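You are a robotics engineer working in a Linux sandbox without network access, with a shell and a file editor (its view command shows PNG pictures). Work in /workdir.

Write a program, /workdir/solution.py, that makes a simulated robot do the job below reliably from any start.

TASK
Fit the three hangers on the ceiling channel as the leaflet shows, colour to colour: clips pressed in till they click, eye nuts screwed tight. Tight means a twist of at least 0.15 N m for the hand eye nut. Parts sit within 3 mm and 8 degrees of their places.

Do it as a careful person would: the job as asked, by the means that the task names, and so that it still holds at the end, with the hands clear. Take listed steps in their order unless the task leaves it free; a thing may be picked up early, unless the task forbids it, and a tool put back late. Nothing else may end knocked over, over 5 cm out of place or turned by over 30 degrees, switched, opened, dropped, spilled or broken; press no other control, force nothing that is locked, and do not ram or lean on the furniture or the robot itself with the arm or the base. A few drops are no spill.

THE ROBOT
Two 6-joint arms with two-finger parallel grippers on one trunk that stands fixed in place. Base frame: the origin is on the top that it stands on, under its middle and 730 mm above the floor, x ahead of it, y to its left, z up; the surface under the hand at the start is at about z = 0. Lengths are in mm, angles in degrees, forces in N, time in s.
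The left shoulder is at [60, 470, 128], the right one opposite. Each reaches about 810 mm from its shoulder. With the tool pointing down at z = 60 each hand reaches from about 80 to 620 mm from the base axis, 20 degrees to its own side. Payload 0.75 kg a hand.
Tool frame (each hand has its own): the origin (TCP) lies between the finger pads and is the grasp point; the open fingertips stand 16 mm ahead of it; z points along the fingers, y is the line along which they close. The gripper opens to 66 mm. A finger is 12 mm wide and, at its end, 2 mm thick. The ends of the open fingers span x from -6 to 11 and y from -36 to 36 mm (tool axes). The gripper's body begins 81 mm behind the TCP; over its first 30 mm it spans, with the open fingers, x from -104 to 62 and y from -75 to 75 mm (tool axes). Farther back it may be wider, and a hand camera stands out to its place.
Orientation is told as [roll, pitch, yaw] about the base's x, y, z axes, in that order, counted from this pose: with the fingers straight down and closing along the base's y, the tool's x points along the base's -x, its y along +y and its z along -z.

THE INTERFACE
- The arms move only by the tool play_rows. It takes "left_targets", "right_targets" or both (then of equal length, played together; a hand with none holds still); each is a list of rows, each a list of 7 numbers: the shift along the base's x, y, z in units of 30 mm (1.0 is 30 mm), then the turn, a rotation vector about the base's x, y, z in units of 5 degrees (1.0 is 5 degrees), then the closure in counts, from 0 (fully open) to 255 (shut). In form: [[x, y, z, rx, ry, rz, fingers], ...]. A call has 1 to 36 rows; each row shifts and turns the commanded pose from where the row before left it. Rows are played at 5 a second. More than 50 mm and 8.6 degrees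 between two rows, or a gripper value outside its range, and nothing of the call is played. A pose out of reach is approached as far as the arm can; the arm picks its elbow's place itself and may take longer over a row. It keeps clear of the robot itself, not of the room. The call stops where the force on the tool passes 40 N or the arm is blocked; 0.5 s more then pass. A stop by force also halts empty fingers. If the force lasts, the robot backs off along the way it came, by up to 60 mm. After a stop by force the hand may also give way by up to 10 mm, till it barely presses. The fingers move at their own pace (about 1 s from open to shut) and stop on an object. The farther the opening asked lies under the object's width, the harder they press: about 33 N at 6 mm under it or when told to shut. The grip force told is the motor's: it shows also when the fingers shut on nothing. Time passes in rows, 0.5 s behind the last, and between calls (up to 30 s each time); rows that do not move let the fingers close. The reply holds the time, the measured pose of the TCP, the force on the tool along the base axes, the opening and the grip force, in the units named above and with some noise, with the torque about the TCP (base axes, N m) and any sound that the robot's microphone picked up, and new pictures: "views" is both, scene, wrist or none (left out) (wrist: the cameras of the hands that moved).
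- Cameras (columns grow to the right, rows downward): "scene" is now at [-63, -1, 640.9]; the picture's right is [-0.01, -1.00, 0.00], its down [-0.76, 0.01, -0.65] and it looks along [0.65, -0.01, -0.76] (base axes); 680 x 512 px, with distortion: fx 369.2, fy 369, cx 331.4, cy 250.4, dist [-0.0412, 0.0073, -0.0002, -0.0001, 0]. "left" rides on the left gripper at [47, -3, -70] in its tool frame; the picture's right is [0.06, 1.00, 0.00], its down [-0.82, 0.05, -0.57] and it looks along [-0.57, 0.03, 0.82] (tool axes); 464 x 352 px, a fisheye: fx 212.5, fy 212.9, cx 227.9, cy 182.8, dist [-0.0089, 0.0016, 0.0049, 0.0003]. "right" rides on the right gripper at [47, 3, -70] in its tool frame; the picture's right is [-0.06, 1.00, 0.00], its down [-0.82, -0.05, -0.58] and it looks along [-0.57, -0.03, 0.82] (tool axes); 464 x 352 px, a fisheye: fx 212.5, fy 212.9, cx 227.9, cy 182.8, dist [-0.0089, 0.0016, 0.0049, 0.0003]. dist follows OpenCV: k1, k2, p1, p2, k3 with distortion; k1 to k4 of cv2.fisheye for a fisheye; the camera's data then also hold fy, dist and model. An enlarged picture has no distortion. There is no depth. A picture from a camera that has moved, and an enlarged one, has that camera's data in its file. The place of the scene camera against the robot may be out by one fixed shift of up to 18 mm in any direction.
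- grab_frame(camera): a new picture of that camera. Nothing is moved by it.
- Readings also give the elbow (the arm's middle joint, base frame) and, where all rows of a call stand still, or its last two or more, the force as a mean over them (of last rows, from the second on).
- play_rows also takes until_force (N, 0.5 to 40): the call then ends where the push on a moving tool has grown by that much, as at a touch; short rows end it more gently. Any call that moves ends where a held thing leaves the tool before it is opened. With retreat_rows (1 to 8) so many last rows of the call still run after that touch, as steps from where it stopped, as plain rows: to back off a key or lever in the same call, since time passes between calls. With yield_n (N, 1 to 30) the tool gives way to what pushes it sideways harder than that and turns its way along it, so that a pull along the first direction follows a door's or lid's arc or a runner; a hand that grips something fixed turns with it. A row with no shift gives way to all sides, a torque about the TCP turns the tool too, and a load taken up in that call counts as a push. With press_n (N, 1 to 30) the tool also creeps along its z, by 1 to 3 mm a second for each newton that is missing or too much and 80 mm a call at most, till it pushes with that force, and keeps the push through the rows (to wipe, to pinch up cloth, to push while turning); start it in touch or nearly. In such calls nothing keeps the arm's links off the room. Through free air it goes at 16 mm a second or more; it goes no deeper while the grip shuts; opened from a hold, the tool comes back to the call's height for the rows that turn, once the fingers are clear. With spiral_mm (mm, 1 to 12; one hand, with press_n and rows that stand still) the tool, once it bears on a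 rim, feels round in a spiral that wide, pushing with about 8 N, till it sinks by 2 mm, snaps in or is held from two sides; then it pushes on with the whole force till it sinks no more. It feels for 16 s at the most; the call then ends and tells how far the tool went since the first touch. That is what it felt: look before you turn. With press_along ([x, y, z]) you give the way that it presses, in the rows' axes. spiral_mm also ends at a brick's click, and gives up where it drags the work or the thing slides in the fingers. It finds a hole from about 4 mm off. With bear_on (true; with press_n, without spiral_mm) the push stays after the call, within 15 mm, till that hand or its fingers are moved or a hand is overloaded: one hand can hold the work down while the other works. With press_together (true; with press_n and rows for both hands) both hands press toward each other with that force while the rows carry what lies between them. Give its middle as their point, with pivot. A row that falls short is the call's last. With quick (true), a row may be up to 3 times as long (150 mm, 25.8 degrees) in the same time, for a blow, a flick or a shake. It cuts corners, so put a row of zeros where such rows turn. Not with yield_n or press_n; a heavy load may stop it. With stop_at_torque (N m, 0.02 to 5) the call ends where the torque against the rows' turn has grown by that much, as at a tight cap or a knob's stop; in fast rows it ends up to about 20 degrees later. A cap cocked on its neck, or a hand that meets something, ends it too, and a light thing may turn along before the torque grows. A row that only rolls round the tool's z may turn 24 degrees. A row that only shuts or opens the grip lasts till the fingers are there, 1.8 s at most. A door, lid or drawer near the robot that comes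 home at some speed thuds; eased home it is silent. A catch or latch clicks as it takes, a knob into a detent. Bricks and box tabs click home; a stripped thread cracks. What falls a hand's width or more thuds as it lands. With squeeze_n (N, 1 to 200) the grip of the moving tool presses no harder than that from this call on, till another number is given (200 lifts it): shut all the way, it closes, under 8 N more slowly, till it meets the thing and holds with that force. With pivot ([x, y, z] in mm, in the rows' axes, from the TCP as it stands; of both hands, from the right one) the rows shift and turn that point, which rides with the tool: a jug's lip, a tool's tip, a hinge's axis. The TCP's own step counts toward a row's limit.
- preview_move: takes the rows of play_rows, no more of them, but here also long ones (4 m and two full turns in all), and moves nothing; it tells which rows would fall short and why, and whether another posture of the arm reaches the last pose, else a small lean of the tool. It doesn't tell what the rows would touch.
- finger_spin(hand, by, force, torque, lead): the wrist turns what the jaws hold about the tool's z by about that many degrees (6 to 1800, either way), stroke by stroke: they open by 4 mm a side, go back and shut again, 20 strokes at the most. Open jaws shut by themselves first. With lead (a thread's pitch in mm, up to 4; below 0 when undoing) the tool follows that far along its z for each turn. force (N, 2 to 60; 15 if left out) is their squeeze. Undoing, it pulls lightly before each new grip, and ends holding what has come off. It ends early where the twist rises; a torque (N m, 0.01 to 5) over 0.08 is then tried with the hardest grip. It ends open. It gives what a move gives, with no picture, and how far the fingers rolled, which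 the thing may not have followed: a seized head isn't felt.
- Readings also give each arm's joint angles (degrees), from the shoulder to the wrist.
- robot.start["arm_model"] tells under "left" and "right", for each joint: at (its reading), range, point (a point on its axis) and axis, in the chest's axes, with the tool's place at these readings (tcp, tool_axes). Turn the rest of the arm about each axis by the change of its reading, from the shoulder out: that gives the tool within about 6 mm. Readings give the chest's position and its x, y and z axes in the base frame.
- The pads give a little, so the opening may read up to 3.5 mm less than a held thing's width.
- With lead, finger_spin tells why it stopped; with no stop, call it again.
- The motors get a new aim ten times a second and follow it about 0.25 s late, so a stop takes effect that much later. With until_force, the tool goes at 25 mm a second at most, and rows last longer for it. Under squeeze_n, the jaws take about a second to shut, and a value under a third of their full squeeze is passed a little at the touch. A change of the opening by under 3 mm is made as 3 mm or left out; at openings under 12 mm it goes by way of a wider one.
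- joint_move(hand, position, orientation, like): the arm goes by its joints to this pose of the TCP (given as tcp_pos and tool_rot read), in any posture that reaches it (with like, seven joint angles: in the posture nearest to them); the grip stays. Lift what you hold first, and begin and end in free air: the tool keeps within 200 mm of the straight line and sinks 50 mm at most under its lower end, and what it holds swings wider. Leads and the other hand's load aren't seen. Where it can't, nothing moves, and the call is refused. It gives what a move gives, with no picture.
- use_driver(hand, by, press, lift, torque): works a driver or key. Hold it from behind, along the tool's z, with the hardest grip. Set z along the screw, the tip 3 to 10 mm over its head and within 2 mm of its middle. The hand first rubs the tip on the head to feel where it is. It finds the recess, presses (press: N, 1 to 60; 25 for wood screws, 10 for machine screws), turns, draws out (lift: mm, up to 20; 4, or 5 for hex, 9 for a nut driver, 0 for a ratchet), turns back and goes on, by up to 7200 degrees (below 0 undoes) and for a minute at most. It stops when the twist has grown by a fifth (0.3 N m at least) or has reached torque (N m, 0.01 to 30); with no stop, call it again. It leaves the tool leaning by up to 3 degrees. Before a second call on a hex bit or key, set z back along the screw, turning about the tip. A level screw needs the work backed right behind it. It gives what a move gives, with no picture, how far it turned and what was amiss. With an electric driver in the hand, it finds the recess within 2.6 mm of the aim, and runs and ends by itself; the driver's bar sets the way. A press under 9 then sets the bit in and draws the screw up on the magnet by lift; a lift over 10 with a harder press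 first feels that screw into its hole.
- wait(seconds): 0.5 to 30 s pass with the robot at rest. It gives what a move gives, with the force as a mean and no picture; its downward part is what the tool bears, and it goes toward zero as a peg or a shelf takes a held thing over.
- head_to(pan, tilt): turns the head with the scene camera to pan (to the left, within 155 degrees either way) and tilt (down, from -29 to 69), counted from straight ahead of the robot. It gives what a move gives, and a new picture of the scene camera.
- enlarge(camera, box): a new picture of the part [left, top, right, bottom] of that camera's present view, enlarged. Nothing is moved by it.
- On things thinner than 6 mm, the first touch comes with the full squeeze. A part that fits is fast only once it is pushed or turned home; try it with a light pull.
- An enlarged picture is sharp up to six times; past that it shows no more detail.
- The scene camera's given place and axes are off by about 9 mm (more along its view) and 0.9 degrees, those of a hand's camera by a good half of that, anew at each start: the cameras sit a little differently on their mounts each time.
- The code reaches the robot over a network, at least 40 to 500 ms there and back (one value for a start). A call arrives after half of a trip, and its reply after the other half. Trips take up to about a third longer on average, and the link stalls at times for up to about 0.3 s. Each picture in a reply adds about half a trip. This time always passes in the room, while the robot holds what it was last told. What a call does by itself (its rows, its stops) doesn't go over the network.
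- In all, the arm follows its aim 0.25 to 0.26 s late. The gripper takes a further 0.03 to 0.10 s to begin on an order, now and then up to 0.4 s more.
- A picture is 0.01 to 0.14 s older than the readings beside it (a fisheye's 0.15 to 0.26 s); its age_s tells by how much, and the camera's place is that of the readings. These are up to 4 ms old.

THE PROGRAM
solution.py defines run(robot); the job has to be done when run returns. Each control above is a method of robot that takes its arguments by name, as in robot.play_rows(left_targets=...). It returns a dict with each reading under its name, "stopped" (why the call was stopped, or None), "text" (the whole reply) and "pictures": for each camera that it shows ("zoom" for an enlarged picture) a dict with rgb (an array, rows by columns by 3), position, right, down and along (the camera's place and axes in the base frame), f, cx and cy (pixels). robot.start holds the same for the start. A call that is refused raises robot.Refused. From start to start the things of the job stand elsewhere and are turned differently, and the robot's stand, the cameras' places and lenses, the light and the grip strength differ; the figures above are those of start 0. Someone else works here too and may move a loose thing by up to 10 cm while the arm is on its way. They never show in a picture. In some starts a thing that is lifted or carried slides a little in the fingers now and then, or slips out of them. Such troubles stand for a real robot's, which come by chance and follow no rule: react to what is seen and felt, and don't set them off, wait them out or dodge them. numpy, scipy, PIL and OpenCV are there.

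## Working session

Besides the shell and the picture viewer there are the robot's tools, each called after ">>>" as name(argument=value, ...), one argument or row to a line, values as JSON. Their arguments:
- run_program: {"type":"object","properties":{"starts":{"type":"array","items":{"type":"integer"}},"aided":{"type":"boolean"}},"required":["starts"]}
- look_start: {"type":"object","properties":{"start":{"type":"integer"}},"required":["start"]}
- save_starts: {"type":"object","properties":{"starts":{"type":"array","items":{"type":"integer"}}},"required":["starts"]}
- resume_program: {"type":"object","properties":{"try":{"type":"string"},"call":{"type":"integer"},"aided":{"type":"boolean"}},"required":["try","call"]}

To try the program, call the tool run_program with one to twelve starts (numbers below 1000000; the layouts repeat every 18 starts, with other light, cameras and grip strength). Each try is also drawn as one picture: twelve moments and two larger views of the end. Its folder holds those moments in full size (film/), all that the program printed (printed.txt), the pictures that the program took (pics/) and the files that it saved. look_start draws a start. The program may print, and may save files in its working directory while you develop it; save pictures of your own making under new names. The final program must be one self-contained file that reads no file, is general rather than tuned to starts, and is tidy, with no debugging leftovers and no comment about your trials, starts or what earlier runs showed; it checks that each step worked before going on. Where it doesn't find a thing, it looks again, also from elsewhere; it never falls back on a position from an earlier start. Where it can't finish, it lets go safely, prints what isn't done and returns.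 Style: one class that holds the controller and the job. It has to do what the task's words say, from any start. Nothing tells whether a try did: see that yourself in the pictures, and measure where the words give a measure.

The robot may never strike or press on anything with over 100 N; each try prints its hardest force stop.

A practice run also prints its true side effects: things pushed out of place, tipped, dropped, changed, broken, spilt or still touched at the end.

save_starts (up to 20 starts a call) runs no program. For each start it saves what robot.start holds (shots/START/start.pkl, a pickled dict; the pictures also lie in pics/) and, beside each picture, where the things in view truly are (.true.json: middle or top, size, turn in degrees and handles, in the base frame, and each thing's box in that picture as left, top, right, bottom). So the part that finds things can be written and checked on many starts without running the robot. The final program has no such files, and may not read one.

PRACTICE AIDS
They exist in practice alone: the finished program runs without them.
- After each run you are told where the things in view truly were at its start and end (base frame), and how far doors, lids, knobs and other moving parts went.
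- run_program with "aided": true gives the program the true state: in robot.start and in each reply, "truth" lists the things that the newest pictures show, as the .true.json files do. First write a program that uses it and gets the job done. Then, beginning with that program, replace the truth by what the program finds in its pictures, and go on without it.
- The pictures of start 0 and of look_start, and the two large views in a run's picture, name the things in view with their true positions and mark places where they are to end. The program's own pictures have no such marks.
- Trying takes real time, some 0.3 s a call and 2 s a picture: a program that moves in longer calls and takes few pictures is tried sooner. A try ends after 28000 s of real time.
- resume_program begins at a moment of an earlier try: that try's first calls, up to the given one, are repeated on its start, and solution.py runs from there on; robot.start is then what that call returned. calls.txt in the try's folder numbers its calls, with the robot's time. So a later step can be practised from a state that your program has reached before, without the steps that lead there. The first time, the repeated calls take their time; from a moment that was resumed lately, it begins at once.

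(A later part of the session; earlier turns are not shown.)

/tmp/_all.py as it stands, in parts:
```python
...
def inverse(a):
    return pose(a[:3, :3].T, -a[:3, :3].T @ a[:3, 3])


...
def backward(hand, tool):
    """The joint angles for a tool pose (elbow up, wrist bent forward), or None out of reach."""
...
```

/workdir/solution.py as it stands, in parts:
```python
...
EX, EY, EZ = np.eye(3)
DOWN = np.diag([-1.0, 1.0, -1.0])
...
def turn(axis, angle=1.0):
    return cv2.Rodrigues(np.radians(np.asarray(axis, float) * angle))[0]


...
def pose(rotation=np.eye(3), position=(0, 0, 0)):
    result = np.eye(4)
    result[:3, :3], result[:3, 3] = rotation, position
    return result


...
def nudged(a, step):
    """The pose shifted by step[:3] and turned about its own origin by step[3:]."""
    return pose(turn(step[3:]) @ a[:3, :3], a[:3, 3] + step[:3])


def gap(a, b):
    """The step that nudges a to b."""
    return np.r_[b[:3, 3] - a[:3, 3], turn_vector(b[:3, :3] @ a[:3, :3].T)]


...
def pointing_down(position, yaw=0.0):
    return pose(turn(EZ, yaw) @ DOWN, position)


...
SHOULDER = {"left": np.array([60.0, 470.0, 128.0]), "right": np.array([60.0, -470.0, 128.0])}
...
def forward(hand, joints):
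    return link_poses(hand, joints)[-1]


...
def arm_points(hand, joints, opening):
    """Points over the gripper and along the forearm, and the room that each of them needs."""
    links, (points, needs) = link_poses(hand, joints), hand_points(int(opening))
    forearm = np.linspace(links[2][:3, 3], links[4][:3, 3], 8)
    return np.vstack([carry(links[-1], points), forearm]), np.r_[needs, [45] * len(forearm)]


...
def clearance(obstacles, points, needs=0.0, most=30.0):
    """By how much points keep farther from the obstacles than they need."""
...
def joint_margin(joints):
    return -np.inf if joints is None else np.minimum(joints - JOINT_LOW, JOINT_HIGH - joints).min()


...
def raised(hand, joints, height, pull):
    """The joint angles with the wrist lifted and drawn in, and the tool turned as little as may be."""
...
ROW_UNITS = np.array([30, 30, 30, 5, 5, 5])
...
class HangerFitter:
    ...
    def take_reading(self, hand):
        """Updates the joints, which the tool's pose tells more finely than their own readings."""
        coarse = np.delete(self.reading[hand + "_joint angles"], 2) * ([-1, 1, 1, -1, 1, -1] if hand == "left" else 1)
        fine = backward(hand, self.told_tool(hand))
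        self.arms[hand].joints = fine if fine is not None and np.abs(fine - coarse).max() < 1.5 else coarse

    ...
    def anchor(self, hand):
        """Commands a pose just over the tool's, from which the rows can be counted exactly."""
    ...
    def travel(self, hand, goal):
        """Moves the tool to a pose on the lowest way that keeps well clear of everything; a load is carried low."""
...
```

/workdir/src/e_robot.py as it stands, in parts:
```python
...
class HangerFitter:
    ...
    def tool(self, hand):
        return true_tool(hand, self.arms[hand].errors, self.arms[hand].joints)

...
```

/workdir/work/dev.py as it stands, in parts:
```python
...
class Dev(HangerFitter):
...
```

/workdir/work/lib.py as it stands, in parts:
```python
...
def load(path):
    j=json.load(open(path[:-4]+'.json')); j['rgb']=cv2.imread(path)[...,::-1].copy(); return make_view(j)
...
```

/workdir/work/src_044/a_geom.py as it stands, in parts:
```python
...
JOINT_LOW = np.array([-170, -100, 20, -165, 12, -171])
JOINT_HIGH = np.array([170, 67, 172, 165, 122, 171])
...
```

>>> run_program(
  starts=[36,37,38,39,40,41,42,45,47,48],
)

```text
start 36: the program ran to its end; ended at 1877 s after 1032 calls; force stops 0; side effects: none; picture: runs/044_start36/film.png
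truly, at the start (base frame, mm): rubber damper middle [464.0, -3.0, 28.0], turned -147.0 degrees; rubber damper middle [481.0, -89.0, 28.0], turned 97.0 degrees; rubber damper middle [469.0, -243.0, 28.0], turned 107.0 degrees; hanger clip middle [192.0, 176.0, 36.0], turned 179.0 degrees; hand eye nut middle [226.0, -336.0, 22.0], turned -23.0 degrees; hanger clip middle [402.0, 357.0, 29.0], turned -5.0 degrees; hand eye nut middle [376.0, -440.0, 22.0], turned -175.0 degrees; hanger clip middle [431.0, 144.0, 36.0], turned 39.0 degrees; hand eye nut middle [343.0, -349.0, 22.0], turned -113.0 degrees; orange work t-shirt middle [542.0, 449.0, 44.0], its own corners (two of the hem, then the upper outer ends) [[550.0, 355.0, 4.0], [523.0, 459.0, 2.0], [671.0, 368.0, 12.0], [483.0, 380.0, 1.0]], the middle of its top edge [574.0, 559.0, 4.0], 12% lying open; ceiling channel middle [278.0, -93.0, 24.0], turned -90.0 degrees; hanger kit board middle [348.0, -93.0, 14.0], turned -90.0 degrees
truly, at the end (base frame, mm): rubber damper middle [278.0, 17.0, 52.0], turned -159.0 degrees; rubber damper middle [279.0, -94.0, 52.0], turned 113.0 degrees; rubber damper middle [278.0, -204.0, 52.0], turned 125.0 degrees; hanger clip middle [278.0, 16.0, 46.0], turned 90.0 degrees; hand eye nut middle [278.0, -94.0, 105.0], turned -14.0 degrees; hanger clip middle [278.0, -94.0, 46.0], turned -90.0 degrees; hand eye nut middle [278.0, 16.0, 105.0], turned -28.0 degrees; hanger clip middle [278.0, -204.0, 46.0], turned -90.0 degrees; hand eye nut middle [278.0, -204.0, 105.0], turned 146.0 degrees; orange work t-shirt middle [542.0, 449.0, 44.0], its own corners (two of the hem, then the upper outer ends) [[550.0, 355.0, 4.0], [523.0, 459.0, 2.0], [671.0, 368.0, 12.0], [483.0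, 380.0, 1.0]], the middle of its top edge [574.0, 559.0, 4.0], 12% lying open
green nut: the arm does not get where it is sent
drawing back: the arm does not get where it is sent
blue nut: the arm does not get where it is sent
drawing back: the arm does not get where it is sent
red nut: the arm does not get where it is sent
drawing back: the arm does not get where it is sent
green nut: the arm does not get where it is sent
drawing back: the arm does not get where it is sent
blue nut: the nut is no longer where it was seen
red nut: the arm does not get where it is sent
drawing back: the arm does not get where it is sent
green nut: the arm does not get where it is sent
drawing back: the arm does not get where it is sent
blue nut: the arm does not get where it is sent
drawing back: the arm does not get where it is sent
green nut: the nut does not show between the fingers as it should
drawing back: the arm does not get where it is sent
all three hangers are fitted and their nuts are tight

start 37: the program ran to its end; ended at 1651 s after 878 calls; force stops 0; side effects: none; picture: runs/044_start37/film.png
truly, at the start (base frame, mm): rubber damper middle [457.0, -141.0, 28.0], turned 102.0 degrees; rubber damper middle [491.0, -205.0, 28.0], turned -17.0 degrees; rubber damper middle [465.0, 44.0, 28.0], turned -98.0 degrees; hanger clip middle [199.0, -86.0, 36.0], turned 15.0 degrees; hand eye nut middle [204.0, -363.0, 20.0], turned 66.0 degrees; hanger clip middle [418.0, 302.0, 36.0], turned -17.0 degrees; hand eye nut middle [451.0, -430.0, 22.0], turned 158.0 degrees; hanger clip middle [325.0, 156.0, 36.0], turned -132.0 degrees; hand eye nut middle [341.0, -469.0, 22.0], turned 102.0 degrees; orange work t-shirt middle [542.0, 449.0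, 44.0], its own corners (two of the hem, then the upper outer ends) [[550.0, 355.0, 4.0], [523.0, 459.0, 2.0], [671.0, 368.0, 12.0], [483.0, 380.0, 1.0]], the middle of its top edge [574.0, 559.0, 4.0], 12% lying open; ceiling channel middle [278.0, -93.0, 24.0], turned -90.0 degrees; hanger kit board middle [348.0, -93.0, 14.0], turned -90.0 degrees
truly, at the end (base frame, mm): rubber damper middle [277.0, 16.0, 52.0], turned 158.0 degrees; rubber damper middle [277.0, -94.0, 52.0], turned 14.0 degrees; rubber damper middle [278.0, -204.0, 52.0], turned -125.0 degrees; hanger clip middle [277.0, 16.0, 46.0], turned 89.0 degrees; hand eye nut middle [277.0, 16.0, 105.0], turned -5.0 degrees; hanger clip middle [277.0, -94.0, 46.0], turned -89.0 degrees; hand eye nut middle [277.0, -94.0, 105.0], turned 153.0 degrees; hanger clip middle [277.0, -204.0, 46.0], turned 90.0 degrees; hand eye nut middle [277.0, -204.0, 105.0], turned -31.0 degrees; orange work t-shirt middle [542.0, 449.0, 44.0], its own corners (two of the hem, then the upper outer ends) [[550.0, 355.0, 4.0], [523.0, 459.0, 2.0], [671.0, 368.0, 12.0], [483.0, 380.0, 1.0]], the middle of its top edge [574.0, 559.0, 4.0], 12% lying open
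blue clip: the clip has slipped out of the fingers
red clip: the clip is no longer where it was seen
red damper: the damper has slipped out of the fingers
blue nut: the nut does not show between the fingers as it should
red nut: the nut sits askew in the fingers
all three hangers are fitted and their nuts are tight

start 38: the program ran to its end; ended at 1633 s after 808 calls; force stops 0; side effects: none; picture: runs/044_start38/film.png
truly, at the start (base frame, mm): rubber damper middle [407.0, -266.0, 28.0], turned 152.0 degrees; rubber damper middle [377.0, 94.0, 28.0], turned -40.0 degrees; rubber damper middle [435.0, 99.0, 28.0], turned -80.0 degrees; hanger clip middle [115.0, 184.0, 29.0], turned 73.0 degrees; hand eye nut middle [220.0, -364.0, 22.0], turned -147.0 degrees; hanger clip middle [437.0, 284.0, 36.0], turned 103.0 degrees; hand eye nut middle [383.0, -358.0, 22.0], turned -75.0 degrees; hanger clip middle [444.0, 157.0, 36.0], turned 28.0 degrees; hand eye nut middle [474.0, -321.0, 22.0], turned -165.0 degrees; orange work t-shirt middle [542.0, 449.0, 44.0], its own corners (two of the hem, then the upper outer ends) [[550.0, 355.0, 4.0], [523.0, 459.0, 2.0], [671.0, 368.0, 12.0], [483.0, 380.0, 1.0]], the middle of its top edge [574.0, 559.0, 4.0], 12% lying open; hanger kit board middle [348.0, -93.0, 14.0], turned -90.0 degrees; ceiling channel middle [278.0, -93.0, 24.0], turned -90.0 degrees
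truly, at the end (base frame, mm): rubber damper middle [278.0, 16.0, 52.0], turned -148.0 degrees; rubber damper middle [277.0, -94.0, 52.0], turned -114.0 degrees; rubber damper middle [277.0, -204.0, 52.0], turned -166.0 degrees; hanger clip middle [278.0, 16.0, 46.0], turned 89.0 degrees; hand eye nut middle [278.0, 16.0, 105.0], turned 168.0 degrees; hanger clip middle [278.0, -94.0, 46.0], turned 90.0 degrees; hand eye nut middle [278.0, -204.0, 105.0], turned 146.0 degrees; hanger clip middle [278.0, -204.0, 46.0], turned 90.0 degrees; hand eye nut middle [278.0, -94.0, 105.0], turned -15.0 degrees; orange work t-shirt middle [542.0, 449.0, 44.0], its own corners (two of the hem, then the upper outer ends) [[550.0, 355.0, 4.0], [523.0, 459.0, 2.0], [671.0, 368.0, 12.0], [483.0, 380.0, 1.0]], the middle of its top edge [574.0, 559.0, 4.0], 12% lying open
blue clip: the clip is no longer where it was seen
blue nut: the nut is no longer where it was seen
all three hangers are fitted and their nuts are tight

start 39: the program ran to its end; ended at 1484 s after 699 calls; force stops 0; side effects: none; picture: runs/044_start39/film.png
truly, at the start (base frame, mm): rubber damper middle [419.0, -141.0, 28.0], turned 61.0 degrees; rubber damper middle [382.0, -235.0, 28.0], turned 75.0 degrees; rubber damper middle [436.0, -63.0, 28.0], turned -15.0 degrees; hanger clip middle [199.0, -44.0, 36.0], turned 32.0 degrees; hand eye nut middle [223.0, -103.0, 22.0], turned -20.0 degrees; hanger clip middle [427.0, 236.0, 36.0], turned -172.0 degrees; hand eye nut middle [390.0, -320.0, 22.0], turned 79.0 degrees; hanger clip middle [447.0, 151.0, 36.0], turned -135.0 degrees; hand eye nut middle [342.0, -366.0, 22.0], turned 112.0 degrees; orange work t-shirt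 middle [542.0, 449.0, 44.0], its own corners (two of the hem, then the upper outer ends) [[550.0, 355.0, 4.0], [523.0, 459.0, 2.0], [671.0, 368.0, 12.0], [483.0, 380.0, 1.0]], the middle of its top edge [574.0, 559.0, 4.0], 12% lying open; ceiling channel middle [278.0, -93.0, 24.0], turned -90.0 degrees; hanger kit board middle [348.0, -93.0, 14.0], turned -90.0 degrees
truly, at the end (base frame, mm): rubber damper middle [278.0, 16.0, 52.0], turned 121.0 degrees; rubber damper middle [278.0, -94.0, 52.0], turned 95.0 degrees; rubber damper middle [278.0, -203.0, 52.0], turned -45.0 degrees; hanger clip middle [278.0, 16.0, 46.0], turned 90.0 degrees; hand eye nut middle [278.0, 16.0, 105.0], turned -32.0 degrees; hanger clip middle [278.0, -94.0, 46.0], turned -90.0 degrees; hand eye nut middle [278.0, -94.0, 105.0], turned 160.0 degrees; hanger clip middle [278.0, -204.0, 46.0], turned -90.0 degrees; hand eye nut middle [278.0, -204.0, 105.0], turned 102.0 degrees; orange work t-shirt middle [542.0, 449.0, 44.0], its own corners (two of the hem, then the upper outer ends) [[550.0, 355.0, 4.0], [523.0, 459.0, 2.0], [671.0, 368.0, 12.0], [483.0, 380.0, 1.0]], the middle of its top edge [574.0, 559.0, 4.0], 12% lying open
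all three hangers are fitted and their nuts are tight

start 40: the program ran to its end; ended at 1462 s after 782 calls; force stops 0; side effects: none; picture: runs/044_start40/film.png
truly, at the start (base frame, mm): rubber damper middle [478.0, -9.0, 28.0], turned -70.0 degrees; rubber damper middle [354.0, -169.0, 28.0], turned -40.0 degrees; rubber damper middle [409.0, 48.0, 28.0], turned 105.0 degrees; hanger clip middle [162.0, 211.0, 21.0], turned 134.0 degrees; hand eye nut middle [179.0, -276.0, 16.0], turned -93.0 degrees; hanger clip middle [368.0, 310.0, 36.0], turned 115.0 degrees; hand eye nut middle [322.0, -403.0, 22.0], turned -166.0 degrees; hanger clip middle [486.0, 205.0, 36.0], turned -87.0 degrees; hand eye nut middle [469.0, -318.0, 22.0], turned 61.0 degrees; orange work t-shirt middle [542.0, 449.0, 44.0], its own corners (two of the hem, then the upper outer ends) [[550.0, 355.0, 4.0], [523.0, 459.0, 2.0], [671.0, 368.0, 12.0], [483.0, 380.0, 1.0]], the middle of its top edge [574.0, 559.0, 4.0], 12% lying open; ceiling channel middle [278.0, -93.0, 24.0], turned -90.0 degrees; hanger kit board middle [348.0, -93.0, 14.0], turned -90.0 degrees
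truly, at the end (base frame, mm): rubber damper middle [278.0, 16.0, 52.0], turned -113.0 degrees; rubber damper middle [278.0, -94.0, 52.0], turned -22.0 degrees; rubber damper middle [278.0, -203.0, 52.0], turned 44.0 degrees; hanger clip middle [278.0, 17.0, 46.0], turned -91.0 degrees; hand eye nut middle [278.0, 17.0, 105.0], turned -164.0 degrees; hanger clip middle [278.0, -93.0, 46.0], turned 90.0 degrees; hand eye nut middle [278.0, -203.0, 105.0], turned -20.0 degrees; hanger clip middle [278.0, -203.0, 46.0], turned -90.0 degrees; hand eye nut middle [278.0, -93.0, 105.0], turned 151.0 degrees; orange work t-shirt middle [542.0, 449.0, 44.0], its own corners (two of the hem, then the upper outer ends) [[550.0, 355.0, 4.0], [523.0, 459.0, 2.0], [671.0, 368.0, 12.0], [483.0, 380.0, 1.0]], the middle of its top edge [574.0, 559.0, 4.0], 12% lying open
all three hangers are fitted and their nuts are tight

start 41: the program ran to its end; ended at 1641 s after 815 calls; force stops 0; side effects: none; picture: runs/044_start41/film.png
truly, at the start (base frame, mm): rubber damper middle [431.0, -197.0, 28.0], turned 150.0 degrees; rubber damper middle [468.0, -141.0, 28.0], turned -35.0 degrees; rubber damper middle [365.0, -52.0, 28.0], turned -4.0 degrees; hanger clip middle [183.0, 153.0, 36.0], turned -113.0 degrees; hand eye nut middle [191.0, -363.0, 22.0], turned 4.0 degrees; hanger clip middle [365.0, 303.0, 36.0], turned -154.0 degrees; hand eye nut middle [325.0, -363.0, 22.0], turned 116.0 degrees; hanger clip middle [328.0, 197.0, 36.0], turned 155.0 degrees; hand eye nut middle [455.0, -347.0, 22.0], turned 138.0 degrees; orange work t-shirt middle [542.0, 449.0, 44.0], its own corners (two of the hem, then the upper outer ends) [[550.0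, 355.0, 4.0], [523.0, 459.0, 2.0], [671.0, 368.0, 12.0], [483.0, 380.0, 1.0]], the middle of its top edge [574.0, 559.0, 4.0], 12% lying open; ceiling channel middle [278.0, -93.0, 24.0], turned -90.0 degrees; hanger kit board middle [348.0, -93.0, 14.0], turned -90.0 degrees
truly, at the end (base frame, mm): rubber damper middle [279.0, 17.0, 52.0], turned -129.0 degrees; rubber damper middle [278.0, -94.0, 52.0], turned -13.0 degrees; rubber damper middle [278.0, -204.0, 52.0], turned -31.0 degrees; hanger clip middle [278.0, 17.0, 46.0], turned -91.0 degrees; hand eye nut middle [278.0, -203.0, 105.0], turned 154.0 degrees; hanger clip middle [278.0, -93.0, 46.0], turned 90.0 degrees; hand eye nut middle [278.0, -93.0, 105.0], turned -18.0 degrees; hanger clip middle [278.0, -203.0, 46.0], turned -90.0 degrees; hand eye nut middle [278.0, 17.0, 105.0], turned 142.0 degrees; orange work t-shirt middle [542.0, 449.0, 44.0], its own corners (two of the hem, then the upper outer ends) [[550.0, 355.0, 4.0], [523.0, 459.0, 2.0], [671.0, 368.0, 12.0], [483.0, 380.0, 1.0]], the middle of its top edge [574.0, 559.0, 4.0], 12% lying open
green clip: the clip has slipped out of the fingers
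blue clip: the clip has slipped out of the fingers
green nut: the nut sits askew in the fingers
drawing back: the nut has slipped out of the fingers
all three hangers are fitted and their nuts are tight

start 42: the program ran to its end; ended at 1431 s after 786 calls; force stops 0; side effects: none; picture: runs/044_start42/film.png
truly, at the start (base frame, mm): rubber damper middle [452.0, 66.0, 28.0], turned 53.0 degrees; rubber damper middle [487.0, -234.0, 28.0], turned 147.0 degrees; rubber damper middle [398.0, -134.0, 28.0], turned 130.0 degrees; hanger clip middle [231.0, 142.0, 36.0], turned 70.0 degrees; hand eye nut middle [183.0, -150.0, 17.0], turned -93.0 degrees; hanger clip middle [379.0, 263.0, 36.0], turned -147.0 degrees; hand eye nut middle [345.0, -388.0, 22.0], turned 149.0 degrees; hanger clip middle [306.0, 140.0, 36.0], turned 23.0 degrees; hand eye nut middle [449.0, -368.0, 22.0], turned 44.0 degrees; orange work t-shirt middle [542.0, 449.0, 44.0], its own corners (two of the hem, then the upper outer ends) [[550.0, 355.0, 4.0], [523.0, 459.0, 2.0], [671.0, 368.0, 12.0], [483.0, 380.0, 1.0]], the middle of its top edge [574.0, 559.0, 4.0], 12% lying open; hanger kit board middle [348.0, -93.0, 14.0], turned -90.0 degrees; ceiling channel middle [278.0, -93.0, 24.0], turned -90.0 degrees
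truly, at the end (base frame, mm): rubber damper middle [278.0, 17.0, 52.0], turned 41.0 degrees; rubber damper middle [277.0, -94.0, 52.0], turned -161.0 degrees; rubber damper middle [277.0, -204.0, 52.0], turned 129.0 degrees; hanger clip middle [278.0, 16.0, 46.0], turned -90.0 degrees; hand eye nut middle [278.0, 16.0, 105.0], turned -16.0 degrees; hanger clip middle [278.0, -94.0, 46.0], turned 89.0 degrees; hand eye nut middle [278.0, -94.0, 105.0], turned -166.0 degrees; hanger clip middle [278.0, -204.0, 46.0], turned -91.0 degrees; hand eye nut middle [278.0, -204.0, 105.0], turned -16.0 degrees; orange work t-shirt middle [542.0, 449.0, 44.0], its own corners (two of the hem, then the upper outer ends) [[550.0, 355.0, 4.0], [523.0, 459.0, 2.0], [671.0, 368.0, 12.0], [483.0, 380.0, 1.0]], the middle of its top edge [574.0, 559.0, 4.0], 12% lying open
all three hangers are fitted and their nuts are tight

start 45: the program ran to its end; ended at 1702 s after 783 calls; force stops 0; side effects: none; picture: runs/044_start45/film.png
truly, at the start (base frame, mm): rubber damper middle [428.0, -150.0, 28.0], turned -100.0 degrees; rubber damper middle [457.0, 55.0, 28.0], turned -122.0 degrees; rubber damper middle [364.0, -2.0, 28.0], turned 23.0 degrees; hanger clip middle [259.0, 133.0, 36.0], turned 147.0 degrees; hand eye nut middle [185.0, -349.0, 18.0], turned -136.0 degrees; hanger clip middle [325.0, 333.0, 35.0], turned 126.0 degrees; hand eye nut middle [404.0, -379.0, 22.0], turned -114.0 degrees; hanger clip middle [329.0, 172.0, 36.0], turned -167.0 degrees; hand eye nut middle [481.0, -369.0, 22.0], turned 93.0 degrees; orange work t-shirt middle [542.0, 449.0, 44.0], its own corners (two of the hem, then the upper outer ends) [[550.0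, 355.0, 4.0], [523.0, 459.0, 2.0], [671.0, 368.0, 12.0], [483.0, 380.0, 1.0]], the middle of its top edge [574.0, 559.0, 4.0], 12% lying open; ceiling channel middle [278.0, -93.0, 24.0], turned -90.0 degrees; hanger kit board middle [348.0, -93.0, 14.0], turned -90.0 degrees
truly, at the end (base frame, mm): rubber damper middle [277.0, 16.0, 52.0], turned -26.0 degrees; rubber damper middle [277.0, -94.0, 52.0], turned 176.0 degrees; rubber damper middle [277.0, -204.0, 52.0], turned 6.0 degrees; hanger clip middle [278.0, 16.0, 46.0], turned 90.0 degrees; hand eye nut middle [278.0, 16.0, 105.0], turned 160.0 degrees; hanger clip middle [278.0, -94.0, 46.0], turned 90.0 degrees; hand eye nut middle [278.0, -94.0, 105.0], turned 161.0 degrees; hanger clip middle [278.0, -204.0, 46.0], turned -90.0 degrees; hand eye nut middle [278.0, -204.0, 105.0], turned 179.0 degrees; orange work t-shirt middle [542.0, 449.0, 44.0], its own corners (two of the hem, then the upper outer ends) [[550.0, 355.0, 4.0], [523.0, 459.0, 2.0], [671.0, 368.0, 12.0], [483.0, 380.0, 1.0]], the middle of its top edge [574.0, 559.0, 4.0], 12% lying open
green clip: the clip is no longer where it was seen
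all three hangers are fitted and their nuts are tight

start 47: the program ran to its end; ended at 1576 s after 814 calls; force stops 0; side effects: none; picture: runs/044_start47/film.png
truly, at the start (base frame, mm): rubber damper middle [344.0, -226.0, 28.0], turned 42.0 degrees; rubber damper middle [410.0, 163.0, 28.0], turned -53.0 degrees; rubber damper middle [447.0, 66.0, 28.0], turned -19.0 degrees; hanger clip middle [219.0, 133.0, 36.0], turned -30.0 degrees; hand eye nut middle [288.0, -328.0, 22.0], turned 1.0 degrees; hanger clip middle [430.0, 310.0, 36.0], turned 47.0 degrees; hand eye nut middle [423.0, -418.0, 22.0], turned 172.0 degrees; hanger clip middle [495.0, 210.0, 36.0], turned 20.0 degrees; hand eye nut middle [334.0, -318.0, 22.0], turned -83.0 degrees; orange work t-shirt middle [542.0, 499.0, 44.0], its own corners (two of the hem, then the upper outer ends) [[550.0, 405.0, 4.0], [523.0, 509.0, 2.0], [671.0, 418.0, 12.0], [483.0, 430.0, 1.0]], the middle of its top edge [574.0, 609.0, 4.0], 12% lying open; ceiling channel middle [278.0, -43.0, 24.0], turned -90.0 degrees
truly, at the end (base frame, mm): rubber damper middle [278.0, 67.0, 52.0], turned 116.0 degrees; rubber damper middle [278.0, -43.0, 52.0], turned 179.0 degrees; rubber damper middle [278.0, -154.0, 52.0], turned -60.0 degrees; hanger clip middle [278.0, 67.0, 46.0], turned 90.0 degrees; hand eye nut middle [278.0, -43.0, 105.0], turned -6.0 degrees; hanger clip middle [278.0, -43.0, 46.0], turned -90.0 degrees; hand eye nut middle [278.0, -153.0, 105.0], turned -39.0 degrees; hanger clip middle [278.0, -153.0, 46.0], turned -90.0 degrees; hand eye nut middle [278.0, 67.0, 105.0], turned -133.0 degrees; orange work t-shirt middle [542.0, 499.0, 44.0], its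 own corners (two of the hem, then the upper outer ends) [[550.0, 405.0, 4.0], [523.0, 509.0, 2.0], [671.0, 418.0, 12.0], [483.0, 430.0, 1.0]], the middle of its top edge [574.0, 609.0, 4.0], 12% lying open
red clip: the clip has slipped out of the fingers
red clip: the clip has slipped out of the fingers
all three hangers are fitted and their nuts are tight

start 48: the program ran to its end; ended at 1360 s after 725 calls; force stops 0; side effects: none; picture: runs/044_start48/film.png
truly, at the start (base frame, mm): rubber damper middle [408.0, 88.0, 28.0], turned -166.0 degrees; rubber damper middle [337.0, -87.0, 28.0], turned -17.0 degrees; rubber damper middle [421.0, 6.0, 28.0], turned -33.0 degrees; hanger clip middle [162.0, 82.0, 29.0], turned 108.0 degrees; hand eye nut middle [180.0, -205.0, 17.0], turned 108.0 degrees; hanger clip middle [455.0, 245.0, 36.0], turned -130.0 degrees; hand eye nut middle [349.0, -340.0, 22.0], turned -2.0 degrees; hanger clip middle [353.0, 172.0, 36.0], turned 79.0 degrees; hand eye nut middle [380.0, -479.0, 22.0], turned 69.0 degrees; ceiling channel middle [278.0, -93.0, 24.0], turned -90.0 degrees; hanger kit board middle [348.0, -93.0, 14.0], turned -90.0 degrees; hanger leaflet middle [620.0, -93.0, 133.0], turned -90.0 degrees
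truly, at the end (base frame, mm): rubber damper middle [278.0, 17.0, 52.0], turned -180.0 degrees; rubber damper middle [277.0, -94.0, 52.0], turned -17.0 degrees; rubber damper middle [277.0, -203.0, 52.0], turned -93.0 degrees; hanger clip middle [278.0, 17.0, 46.0], turned 90.0 degrees; hand eye nut middle [278.0, 17.0, 105.0], turned 58.0 degrees; hanger clip middle [278.0, -93.0, 46.0], turned 90.0 degrees; hand eye nut middle [278.0, -93.0, 105.0], turned 171.0 degrees; hanger clip middle [278.0, -203.0, 46.0], turned -90.0 degrees; hand eye nut middle [278.0, -203.0, 105.0], turned -12.0 degrees; orange work t-shirt middle [542.0, 449.0, 44.0], its own corners (two of the hem, then the upper outer ends) [[550.0, 355.0, 4.0], [523.0, 459.0, 2.0], [671.0, 368.0, 12.0], [483.0, 380.0, 1.0]], the middle of its top edge [574.0, 559.0, 4.0], 12% lying open
all three hangers are fitted and their nuts are tight
```

```bash
cd /workdir && cp solution.py work/good_044.py && cmp solution.py work/cand_044.py && ls runs/044_start36/film | tr '\n' ' ' && python3 - <<'EOF'
import cv2,glob,numpy as np
im=cv2.imread('/workdir/runs/044_start36/film.png'); print(im.shape)
EOF
awk '{print $1,$2,$4}' runs/044_start36/calls.txt | grep -n "joint_move" | tr '\n' ';' | cut -c1-900; head -3 runs/044_start36/calls.txt; ls runs/044_start36/pics | wc -l
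```

```text
00_0s.png 01_66s.png 02_122s.png 03_174s.png 04_277s.png 05_436s.png 06_674s.png 07_891s.png 08_1099s.png 09_1284s.png 10_1581s.png 11_1877s.png (1000, 1280, 3)
1:1 0.8 joint_move;3:3 4.5 joint_move;417:417 741.4 joint_move;439:439 781.7 joint_move;461:461 822.4 joint_move;476:476 855.7 joint_move;516:516 935.9 joint_move;536:536 980.7 joint_move;563:563 1035.4 joint_move;718:718 1298.6 joint_move;790:790 1431.5 joint_move;918:918 1666.3 joint_move;1031:1031 1870.7 joint_move;
1 0.8 s joint_move
2 3.6 s play_rows
3 4.5 s joint_move
414
```

View /workdir/runs/044_start36/film.png

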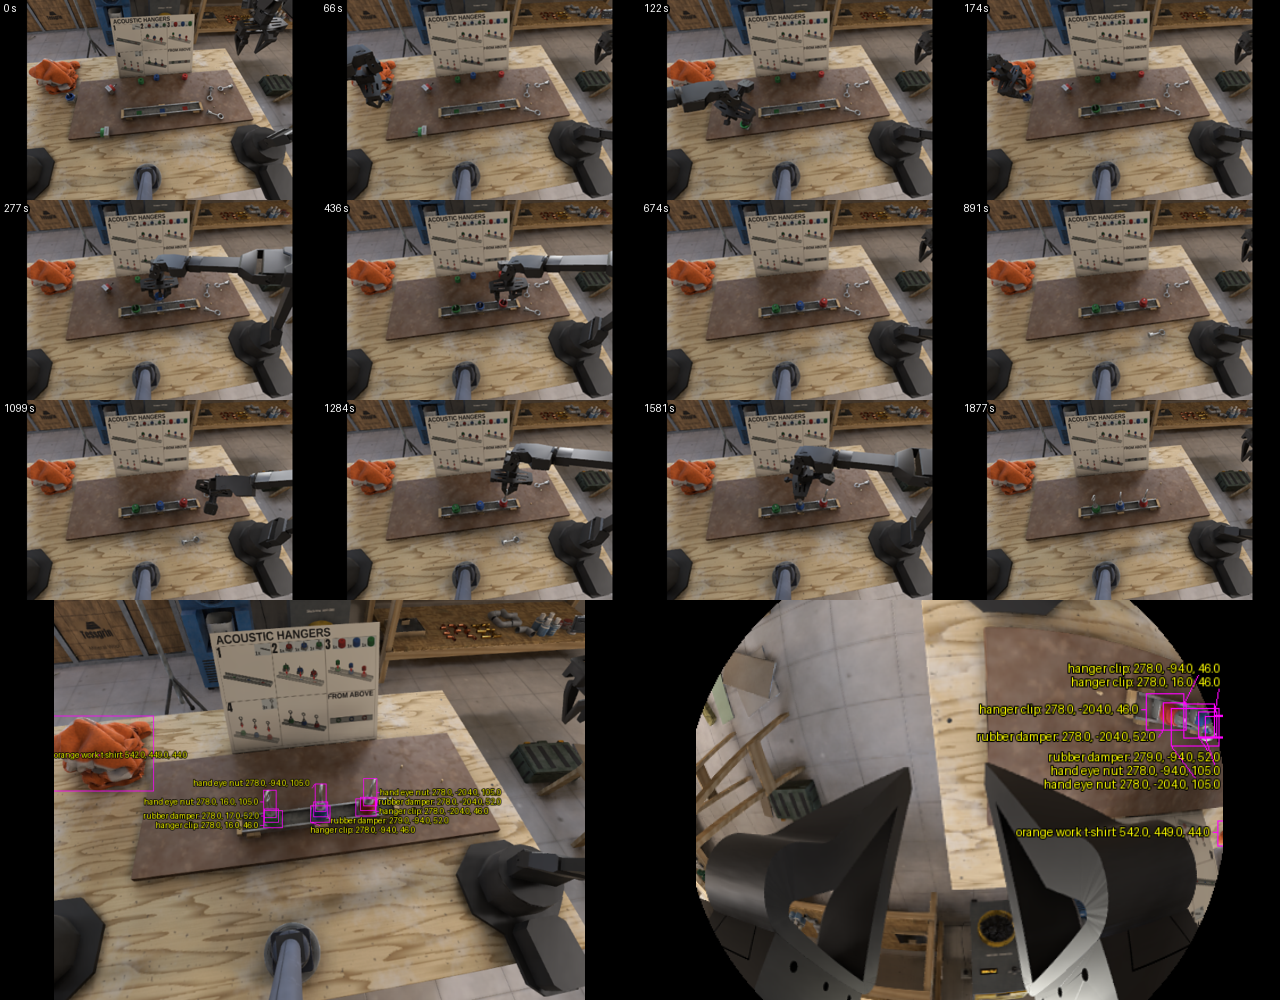

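```bash
cd /workdir && sed -n '403,422p' runs/044_start36/calls.txt | tr '\n' ';'; echo; python3 - <<'EOF'
import sys; sys.path.insert(0,'/workdir/work'); from lib import *
st=pickle.load(open('/workdir/shots/0/start.pkl','rb')); f=HangerFitter(Record(start=st)); m=f.arms['right'].mount
ps=sorted(glob.glob('/workdir/runs/044_start36/pics/*_right.png'),key=lambda p:int(p.split('/')[-1].split('_')[0]))
j=json.load(open(ps[0][:-4]+'.json')); print(j.keys())
for p in ps[20:50]:
    v=load(p); tool=v.told@inverse(m); j=json.load(open(p[:-4]+'.json')); q=backward('right',tool)
    print(p.split('/')[-1],j.get('time_s',j.get('t')),tool[:3,3].round(),None if q is None else q.round())
EOF
```

```text
403 713.6 s play_rows;404 714.5 s play_rows;405 715.5 s play_rows;406 716.5 s play_rows;407 717.5 s play_rows;408 718.5 s play_rows;409 719.9 s play_rows;410 721.9 s play_rows;411 723.0 s play_rows;412 723.9 s play_rows;413 731.9 s play_rows;414 736.3 s play_rows;415 738.4 s play_rows;416 740.6 s play_rows;417 741.4 s joint_move;418 743.4 s play_rows;419 749.1 s play_rows;420 749.1 s enlarge;421 749.2 s enlarge;422 749.4 s enlarge;
dict_keys(['position', 'right', 'down', 'along', 'f', 'cx', 'cy', 'fy', 'dist', 'model', 'age_s'])
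537_right.png None [ 142. -265.   54.] [ 42. -27. 161.  55.  37. -94.]
551_right.png None [ 137. -236.   62.] [ 70. -11. 136.   2.  55. -24.]
557_right.png None [ 139. -261.   57.] [ 50. -27. 157.  40.  36. 106.]
579_right.png None [ 138. -236.   61.] [ 70. -11. 136.   2.  55. -25.]
600_right.png None [ 138. -237.   62.] [ 70. -11. 136.   2.  55. -24.]
606_right.png None [ 140. -262.   56.] [ 49. -28. 158.  40.  36. 106.]
628_right.png None [ 137. -237.   62.] [ 70. -11. 136.   2.  55. -24.]
640_right.png None [ 111. -200.   58.] [ 78.  -5. 131.   2.  55. -16.]
655_right.png None [ 318. -343.   65.] [ 46.  -9. 140. -42.  47. -78.]
666_right.png None [ 420. -278.   99.] [   9.    4.  137.  104.   44. -134.]
677_right.png None [ 416. -269.  128.] [  28.   13.   93.    2.   76. -120.]
688_right.png None [ 252. -218.  164.] [  52.   -6.  109.    2.   77. -158.]
777_right.png None [ 116. -223.   67.] [ 62. -27. 158.  52.  25. 105.]
791_right.png None [ 135. -231.   97.] [105.  15. 123. -42.  96. 150.]
820_right.png None [ 148. -225.  125.] [ 66. -11. 123.   6.  74.   5.]
840_right.png None [261.   0. 181.] [  67.   31.   53.   -1.   94. -159.]
874_right.png None [ 410. -108.  129.] [45. 31. 64.  2. 86. 46.]
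888_right.png None [ 254. -113.  162.] [  61.   11.   89.    2.   81. -158.]
982_right.png None [ 370. -417.   66.] [ 27.   9. 118. -30.  71. -51.]
993_right.png None [ 343. -344.  101.] [  -6.   17.  117.   50.   91. -140.]
1005_right.png None [ 332. -338.  127.] [ 24.  -6. 117.   2.  70.  -4.]
1017_right.png None [257.  -7. 165.] [  66.   31.   57.    2.   93. -158.]
```

```bash
cd /workdir && python3 - <<'EOF'
import sys; sys.path.insert(0,'/workdir/work'); from lib import *
st=pickle.load(open('/workdir/shots/0/start.pkl','rb')); f=HangerFitter(Record(start=st)); m=f.arms['right'].mount
ps=sorted(glob.glob('/workdir/runs/044_start36/pics/*_right.png'),key=lambda p:int(p.split('/')[-1].split('_')[0]))
for p in ps[11:21]:
    v=load(p); tool=v.told@inverse(m); q=backward('right',tool)
    print(p.split('/')[-1],tool[:3,3].round(),None if q is None else q.round())
print(JOINT_LOW,JOINT_HIGH)
print(st['arm_model']['right'])
EOF
sed -n '366,402p' runs/044_start36/calls.txt | awk '{printf "%s %s %s;",$1,$2,substr($4,1,4)}'; echo; sed -n '423,478p' runs/044_start36/calls.txt | awk '{printf "%s %s %s;",$1,$2,substr($4,1,4)}'; sed -n 70,135p src/a_geom.py
```

```text
255_right.png [ 307. -205.   79.] [ 46.   8. 110.   2.  63.  48.]
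353_right.png [483. -91.  92.] [  41.   50.   36.    2.   94. -117.]
367_right.png [250. -86. 125.] [  63.   16.   88.    1.   76. -104.]
390_right.png [ 466. -244.   88.] [  28.   24.   83.    2.   72. -121.]
402_right.png [ 249. -197.  125.] [  55.   -1.  112.    1.   70. -113.]
434_right.png [ 227. -334.   76.] [ 37. -19. 140.   3.  59. -29.]
446_right.png [ 138. -232.   56.] [ 71.  -9. 135.   1.  55. -24.]
477_right.png [ 139. -260.   56.] [ 49. -27. 158.  41.  36. 105.]
500_right.png [ 140. -261.   57.] [ 49. -28. 158.  40.  36. 106.]
537_right.png [ 142. -265.   54.] [ 42. -27. 161.  55.  37. -94.]
[-170 -100   20 -165   12 -171] [170  67 172 165 122 171]
{'at': [19.1, -22.84, 0.0, 106.49, -0.02, 97.22, 19.06], 'range': [[-175.0, 175.0], [-104.0, 70.0], [0.0, 0.0], [2.0, 178.0], [-175.0, 175.0], [-105.0, 126.0], [-175.0, 175.0]], 'point': [[60.0, -470.0, -48.0], [60.0, -470.0, 0.0], [60.0, -470.0, 0.0], [1.8, -490.1, 299.6], [189.7, -425.1, 321.7], [283.6, -392.6, 332.8], [282.1, -393.1, 228.1]], 'axis': [[0.0, 0.0, 1.0], [-0.3273, 0.9449, 0.0], [0.0, 0.0, 0.0], [-0.3273, 0.9449, 0.0], [0.9391, 0.3253, 0.1106], [-0.3272, 0.9449, -0.0003], [-0.0142, -0.0053, -0.9999]], 'slides': [False, False, False, False, False, False, False], 'tcp': [280.8, -393.6, 133.1], 'tool_axes': [[-0.9999, 0.0001, 0.0134], [0.0001, 1.0, -0.0053], [-0.0134, -0.0053, -0.9999]]}
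366 651.0 play;367 652.4 play;368 653.7 play;369 654.9 play;370 656.3 play;371 657.3 play;372 658.3 play;373 659.3 play;374 660.7 play;375 662.6 play;376 662.7 enla;377 664.8 play;378 672.6 play;379 673.8 play;380 673.9 enla;381 674.0 enla;382 674.1 enla;383 674.2 enla;384 674.4 enla;385 674.5 enla;386 685.7 play;387 687.9 play;388 692.5 play;389 692.6 grab;390 693.0 enla;391 695.0 play;392 696.0 play;393 697.6 play;394 699.4 play;395 702.0 play;396 703.0 play;397 704.4 play;398 706.4 play;399 709.8 play;400 709.9 grab;401 710.3 enla;402 712.6 play;
423 749.5 enla;424 749.6 enla;425 749.8 enla;426 758.8 play;427 759.8 play;428 767.7 play;429 769.5 play;430 769.6 grab;431 770.2 enla;432 771.5 play;433 772.5 play;434 773.3 play;435 775.5 play;436 777.1 play;437 779.3 play;438 780.9 play;439 781.7 join;440 783.6 play;441 790.0 play;442 790.0 enla;443 790.2 enla;444 790.3 enla;445 790.4 enla;446 790.5 enla;447 790.6 enla;448 799.5 play;449 800.5 play;450 808.4 play;451 810.2 play;452 810.3 grab;453 810.8 enla;454 812.2 play;455 813.2 play;456 814.0 play;457 816.2 play;458 817.6 play;459 819.8 play;460 821.5 play;461 822.4 join;462 824.3 play;463 830.7 play;464 830.7 enla;465 830.9 enla;466 831.0 enla;467 831.1 enla;468 831.2 enla;469 831.4 enla;470 840.8 play;471 841.8 play;472 849.7 play;473 850.5 play;474 852.7 play;475 854.9 play;476 855.7 join;477 857.6 play;478 863.5 play;

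def heading(v):
    return np.degrees(np.arctan2(v[1], v[0]))


def pointing_down(position, yaw=0.0):
    return pose(turn(EZ, yaw) @ DOWN, position)


# ---------------------------------------------------------------- the arms

SHOULDER = {"left": np.array([60.0, 470.0, 128.0]), "right": np.array([60.0, -470.0, 128.0])}
AXES = np.array([EZ, EY, EY, EZ, EY, EZ])
LINKS = np.array([[0, 0, 0], [59.55, 0, 300], [0, 0, 200], [0, 0, 100], [0, 0, 104.7], [0, 0, 95]], float)
JOINT_LOW = np.array([-170, -100, 20, -165, 12, -171])
JOINT_HIGH = np.array([170, 67, 172, 165, 122, 171])
LINK_MASSES = ((1, (0, 0, 200), 0.8), (2, (0, 0, 100), 0.33), (3, (0, 0, 80), 0.41),
               (4, (0, 0, 60), 0.12), (5, (-15, 0, -20), 0.7))


def link_poses(hand, joints):
    """The poses of the six links and of the tool."""
    rotation, position, poses = np.eye(3), SHOULDER[hand], []
    for axis, link, angle in zip(AXES, LINKS, joints):
        rotation = rotation @ turn(axis, angle)
        poses.append(pose(rotation, position))
        position = position + rotation @ link
    return poses + [pose(rotation, position)]


def forward(hand, joints):
    return link_poses(hand, joints)[-1]


def backward(hand, tool):
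    """The joint angles for a tool pose (elbow up, wrist bent forward), or None out of reach."""
    wrist = tool[:3, 3] - (LINKS[4, 2] + LINKS[5, 2]) * tool[:3, 2] - SHOULDER[hand]
    upper, lower = norm(LINKS[1]), LINKS[2, 2] + LINKS[3, 2]
    crook = np.arctan2(LINKS[1, 0], LINKS[1, 2])
    cosine = (wrist @ wrist - upper ** 2 - lower ** 2) / (2 * upper * lower)
    if abs(cosine) > 1:
        return None
    bend = np.arccos(cosine)
    lift = np.arctan2(norm(wrist[:2]), wrist[2]) - np.arctan2(lower * np.sin(bend), upper + lower * cosine)
    arm = np.degrees([np.arctan2(wrist[1], wrist[0]), lift - crook, bend + crook])
    m = (turn(EZ, arm[0]) @ turn(EY, arm[1] + arm[2])).T @ tool[:3, :3]
    return np.r_[arm, np.degrees([np.arctan2(m[1, 2], m[0, 2]), np.arccos(np.clip(m[2, 2], -1, 1)),
                                  np.arctan2(m[2, 1], -m[2, 0])])]


def gravity_torques(hand, joints):
    links, torques = link_poses(hand, joints), np.zeros(6)
    for link, centre, mass in LINK_MASSES:
        at = carry(links[link], centre)
        for i in range(link + 1):
            arm, axis = at - links[i][:3, 3], links[i][:3, :3] @ AXES[i]
            torques[i] += (axis[1] * arm[0] - axis[0] * arm[1]) * mass * 9.81e-3
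    return torques


# ---------------------------------------------------------------- pictures

def make_view(picture):
    u, _, vt = np.linalg.svd(np.array([picture["right"], picture["down"], picture["along"]]).T)
    told = pose(u @ vt, picture["position"])
```

```bash
cd /workdir && cat > work/devprobe.py <<'EOF'
import sys; sys.path.insert(0,'/workdir/work')
from dev import *
def run(robot):
    f=Dev(robot); hand='right'; f.anchor(hand); f.travel(hand,pointing_down((250,-280,150),0)); f.anchor(hand)
    cur=f.arms[hand].command; q0=backward(hand,cur); rng=np.random.default_rng(0); out=[]
    qs=[np.array(x,float) for x in ([49,-27,158,41,36,105],[42,-27,161,55,37,-94],[107,7,140,-106,23,-46],[71,-9,135,1,55,-24],[62,-27,158,52,25,105])]
    qs+=[raised(hand,q,40,0) for q in qs[:3]]
    while len(qs)<420:
        r,a=rng.uniform(130,400),rng.uniform(10,100); p=SHOULDER[hand]*[1,1,0]+turn(EZ,a)@EX*r+rng.uniform(10,150)*EZ
        R=turn(EZ,rng.uniform(0,360))@turn(EY,rng.uniform(0,65))@turn(EZ,rng.uniform(0,360))@DOWN
        q=backward(hand,pose(R,p))
        if joint_margin(q)>1 and q[2]>115 and clearance(f.fixtures,*arm_points(hand,q,40))>0: qs.append(q)
    for i,q in enumerate(qs):
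        rows,c=[],cur
        for x in np.linspace(q0,q,13)[1:]:
            s=gap(c,forward(hand,x)); rows.append((s/ROW_UNITS).tolist()+[0]); c=nudged(c,s)
        try: t=robot.preview_move(right_targets=rows)['text']
        except robot.Refused as e: t='REFUSED '+str(e)
        out.append((q,t))
        if i<8: print(q.round(),t[:420])
    pickle.dump((q0,out),open('probe.pkl','wb'))
EOF
cp work/devprobe.py solution.py
```

```text
(no output)
```

>>> run_program(
  starts=[0],
  aided=true,
)

```text
start 0: the program ran to its end; ended at 68 s after 423 calls; force stops 0; side effects: none; picture: runs/045_start0/film.png
truly, at the start (base frame, mm): rubber damper middle [464.0, -3.0, 28.0], turned -147.0 degrees; rubber damper middle [481.0, -89.0, 28.0], turned 97.0 degrees; rubber damper middle [469.0, -243.0, 28.0], turned 107.0 degrees; hanger clip middle [192.0, 176.0, 36.0], turned 179.0 degrees; hand eye nut middle [226.0, -336.0, 22.0], turned -23.0 degrees; hanger clip middle [402.0, 357.0, 29.0], turned -5.0 degrees; hand eye nut middle [376.0, -440.0, 22.0], turned -175.0 degrees; hanger clip middle [431.0, 144.0, 36.0], turned 39.0 degrees; hand eye nut middle [343.0, -349.0, 22.0], turned -113.0 degrees; orange work t-shirt middle [542.0, 449.0, 44.0], its own corners (two of the hem, then the upper outer ends) [[550.0, 355.0, 4.0], [523.0, 459.0, 2.0], [671.0, 368.0, 12.0], [483.0, 380.0, 1.0]], the middle of its top edge [574.0, 559.0, 4.0], 12% lying open; ceiling channel middle [278.0, -93.0, 24.0], turned -90.0 degrees; hanger kit board middle [348.0, -93.0, 14.0], turned -90.0 degrees
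truly, at the end (base frame, mm): rubber damper middle [464.0, -3.0, 28.0], turned -147.0 degrees; rubber damper middle [481.0, -89.0, 28.0], turned 97.0 degrees; rubber damper middle [469.0, -243.0, 28.0], turned 107.0 degrees; hanger clip middle [192.0, 176.0, 36.0], turned 179.0 degrees; hand eye nut middle [226.0, -336.0, 22.0], turned -23.0 degrees; hanger clip middle [402.0, 357.0, 29.0], turned -5.0 degrees; hand eye nut middle [376.0, -440.0, 22.0], turned -175.0 degrees; hanger clip middle [431.0, 144.0, 36.0], turned 39.0 degrees; hand eye nut middle [343.0, -349.0, 22.0], turned -113.0 degrees; ceiling channel middle [278.0, -93.0, 24.0], turned -90.0 degrees; hanger kit board middle [348.0, -93.0, 14.0], turned -90.0 degrees; orange work t-shirt middle [542.0, 449.0, 44.0], its own corners (two of the hem, then the upper outer ends) [[550.0, 355.0, 4.0], [523.0, 459.0, 2.0], [671.0, 368.0, 12.0], [483.0, 380.0, 1.0]], the middle of its top edge [574.0, 559.0, 4.0], 12% lying open; hanger leaflet middle [620.0, -93.0, 133.0], turned -90.0 degrees
[ 49. -27. 158.  41.  36. 105.] every row is in reach
[ 42. -27. 161.  55.  37. -94.] every row is in reach
[ 107.    7.  140. -106.   23.  -46.] every row is in reach
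[ 71.  -9. 135.   1.  55. -24.] every row is in reach
[ 62. -27. 158.  52.  25. 105.] every row is in reach
[ 49. -34. 153.  32.  46. 116.] every row is in reach
[ 42. -35. 156.  43.  46. -79.] every row is in reach
[107.  -1. 138. -83.  22. -70.] every row is in reach
```

```bash
cd /workdir && cp work/good_044.py solution.py
```

```text
(no output)
```

```bash
cd /workdir && python3 - <<'EOF'
import pickle,collections,re,numpy as np
q0,out=pickle.load(open('runs/045_start0/probe.pkl','rb'))
c=collections.Counter(re.sub(r'[\d.]+','N',t)[:150] for q,t in out); print(c.most_common(6))
for q,t in [o for o in out if 'every row' not in o[1]][:6]: print(q.round(),t[:260])
EOF
cat > work/devstall.py <<'EOF'
import sys; sys.path.insert(0,'/workdir/work')
from dev import *
class Enough(BaseException): pass
class D(Dev):
    stalls=0
    def send(self,hand,aims,**o):
        self.last_aims=np.array(aims); self.q_before=self.arms[hand].joints
        r=super().send(hand,aims,**o)
        if np.abs(self.arms[hand].joints-self.last_aims[-1]).max()>3.5 and not r['stopped']:
            print('OFF',self.ncall,'from',self.q_before.round(),'aim',self.last_aims[-1].round(),'is',self.arms[hand].joints.round(),self.reading[hand+'_joint angles'],'F',self.reading[hand+'_force'],self.reading[hand+'_moment'],'|',r['text'][:160].replace('\n',' '))
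            pickle.dump((self.q_before,self.last_aims,{k:v for k,v in r.items() if k!='pictures'}),open(f'off{self.ncall}.pkl','wb'))
            self.stalls+=1
            if self.stalls>=4: raise Enough
        return r
def run(robot):
    try: D(robot).run()
    except Enough: pass
EOF
cp work/devstall.py solution.py
```

```text
[('every row is in reach', 412), ("right hand would fall short: row N (row N: the arm would meet the robot's body; short by N mm and N degrees; no clear posture reaches the last pose fr", 4), ("right hand would fall short: row N, N (row N: the arm would meet the robot's body; short by N mm and N degrees; no clear posture reaches the last pose", 3), ("right hand would fall short: row N, N, N (row N: the arm would meet the robot's body; short by N mm and N degrees; no clear posture reaches the last p", 1)]
[ 79. -15. 158.  48.  22. 161.] right hand would fall short: row 11, 12 (row 11: the arm would meet the robot's body; short by 7.0 mm and 5.0 degrees; no clear posture reaches the last pose from here; it does with the tool turned by [2.0, -13.0, -7.0] degrees about the base axes)
[ 17.  12. 141.  23.  83.  26.] right hand would fall short: row 10, 11, 12 (row 10: the arm would meet the robot's body; short by 7.0 mm and 3.0 degrees; no clear posture reaches the last pose from here)
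[ 46. -27. 156.  -1.  51. -28.] right hand would fall short: row 12 (row 12: the arm would meet the robot's body; short by 4.0 mm and 2.0 degrees; no clear posture reaches the last pose from here; it does with the tool turned by [-13.0, -7.0, 0.0] degrees about the base axes)
[ 25.   4. 140.   6.  72. -60.] right hand would fall short: row 12 (row 12: the arm would meet the robot's body; short by 5.0 mm and 3.0 degrees; no clear posture reaches the last pose from here; it does with the tool turned by [2.0, 29.0, -7.0] degrees about the base axes)
[ 87.  -8. 151. -36.  78.  10.] right hand would fall short: row 11, 12 (row 11: the arm would meet the robot's body; short by 4.0 mm and 4.0 degrees; no clear posture reaches the last pose from here)
[ 39.  11. 138. -18.  78. 108.] right hand would fall short: row 12 (row 12: the arm would meet the robot's body; short by 10.0 mm and 4.0 degrees; no clear posture reaches the last pose from here; it does with the tool turned by [-18.0, 21.0, -11.0] degrees about the base axes)
```

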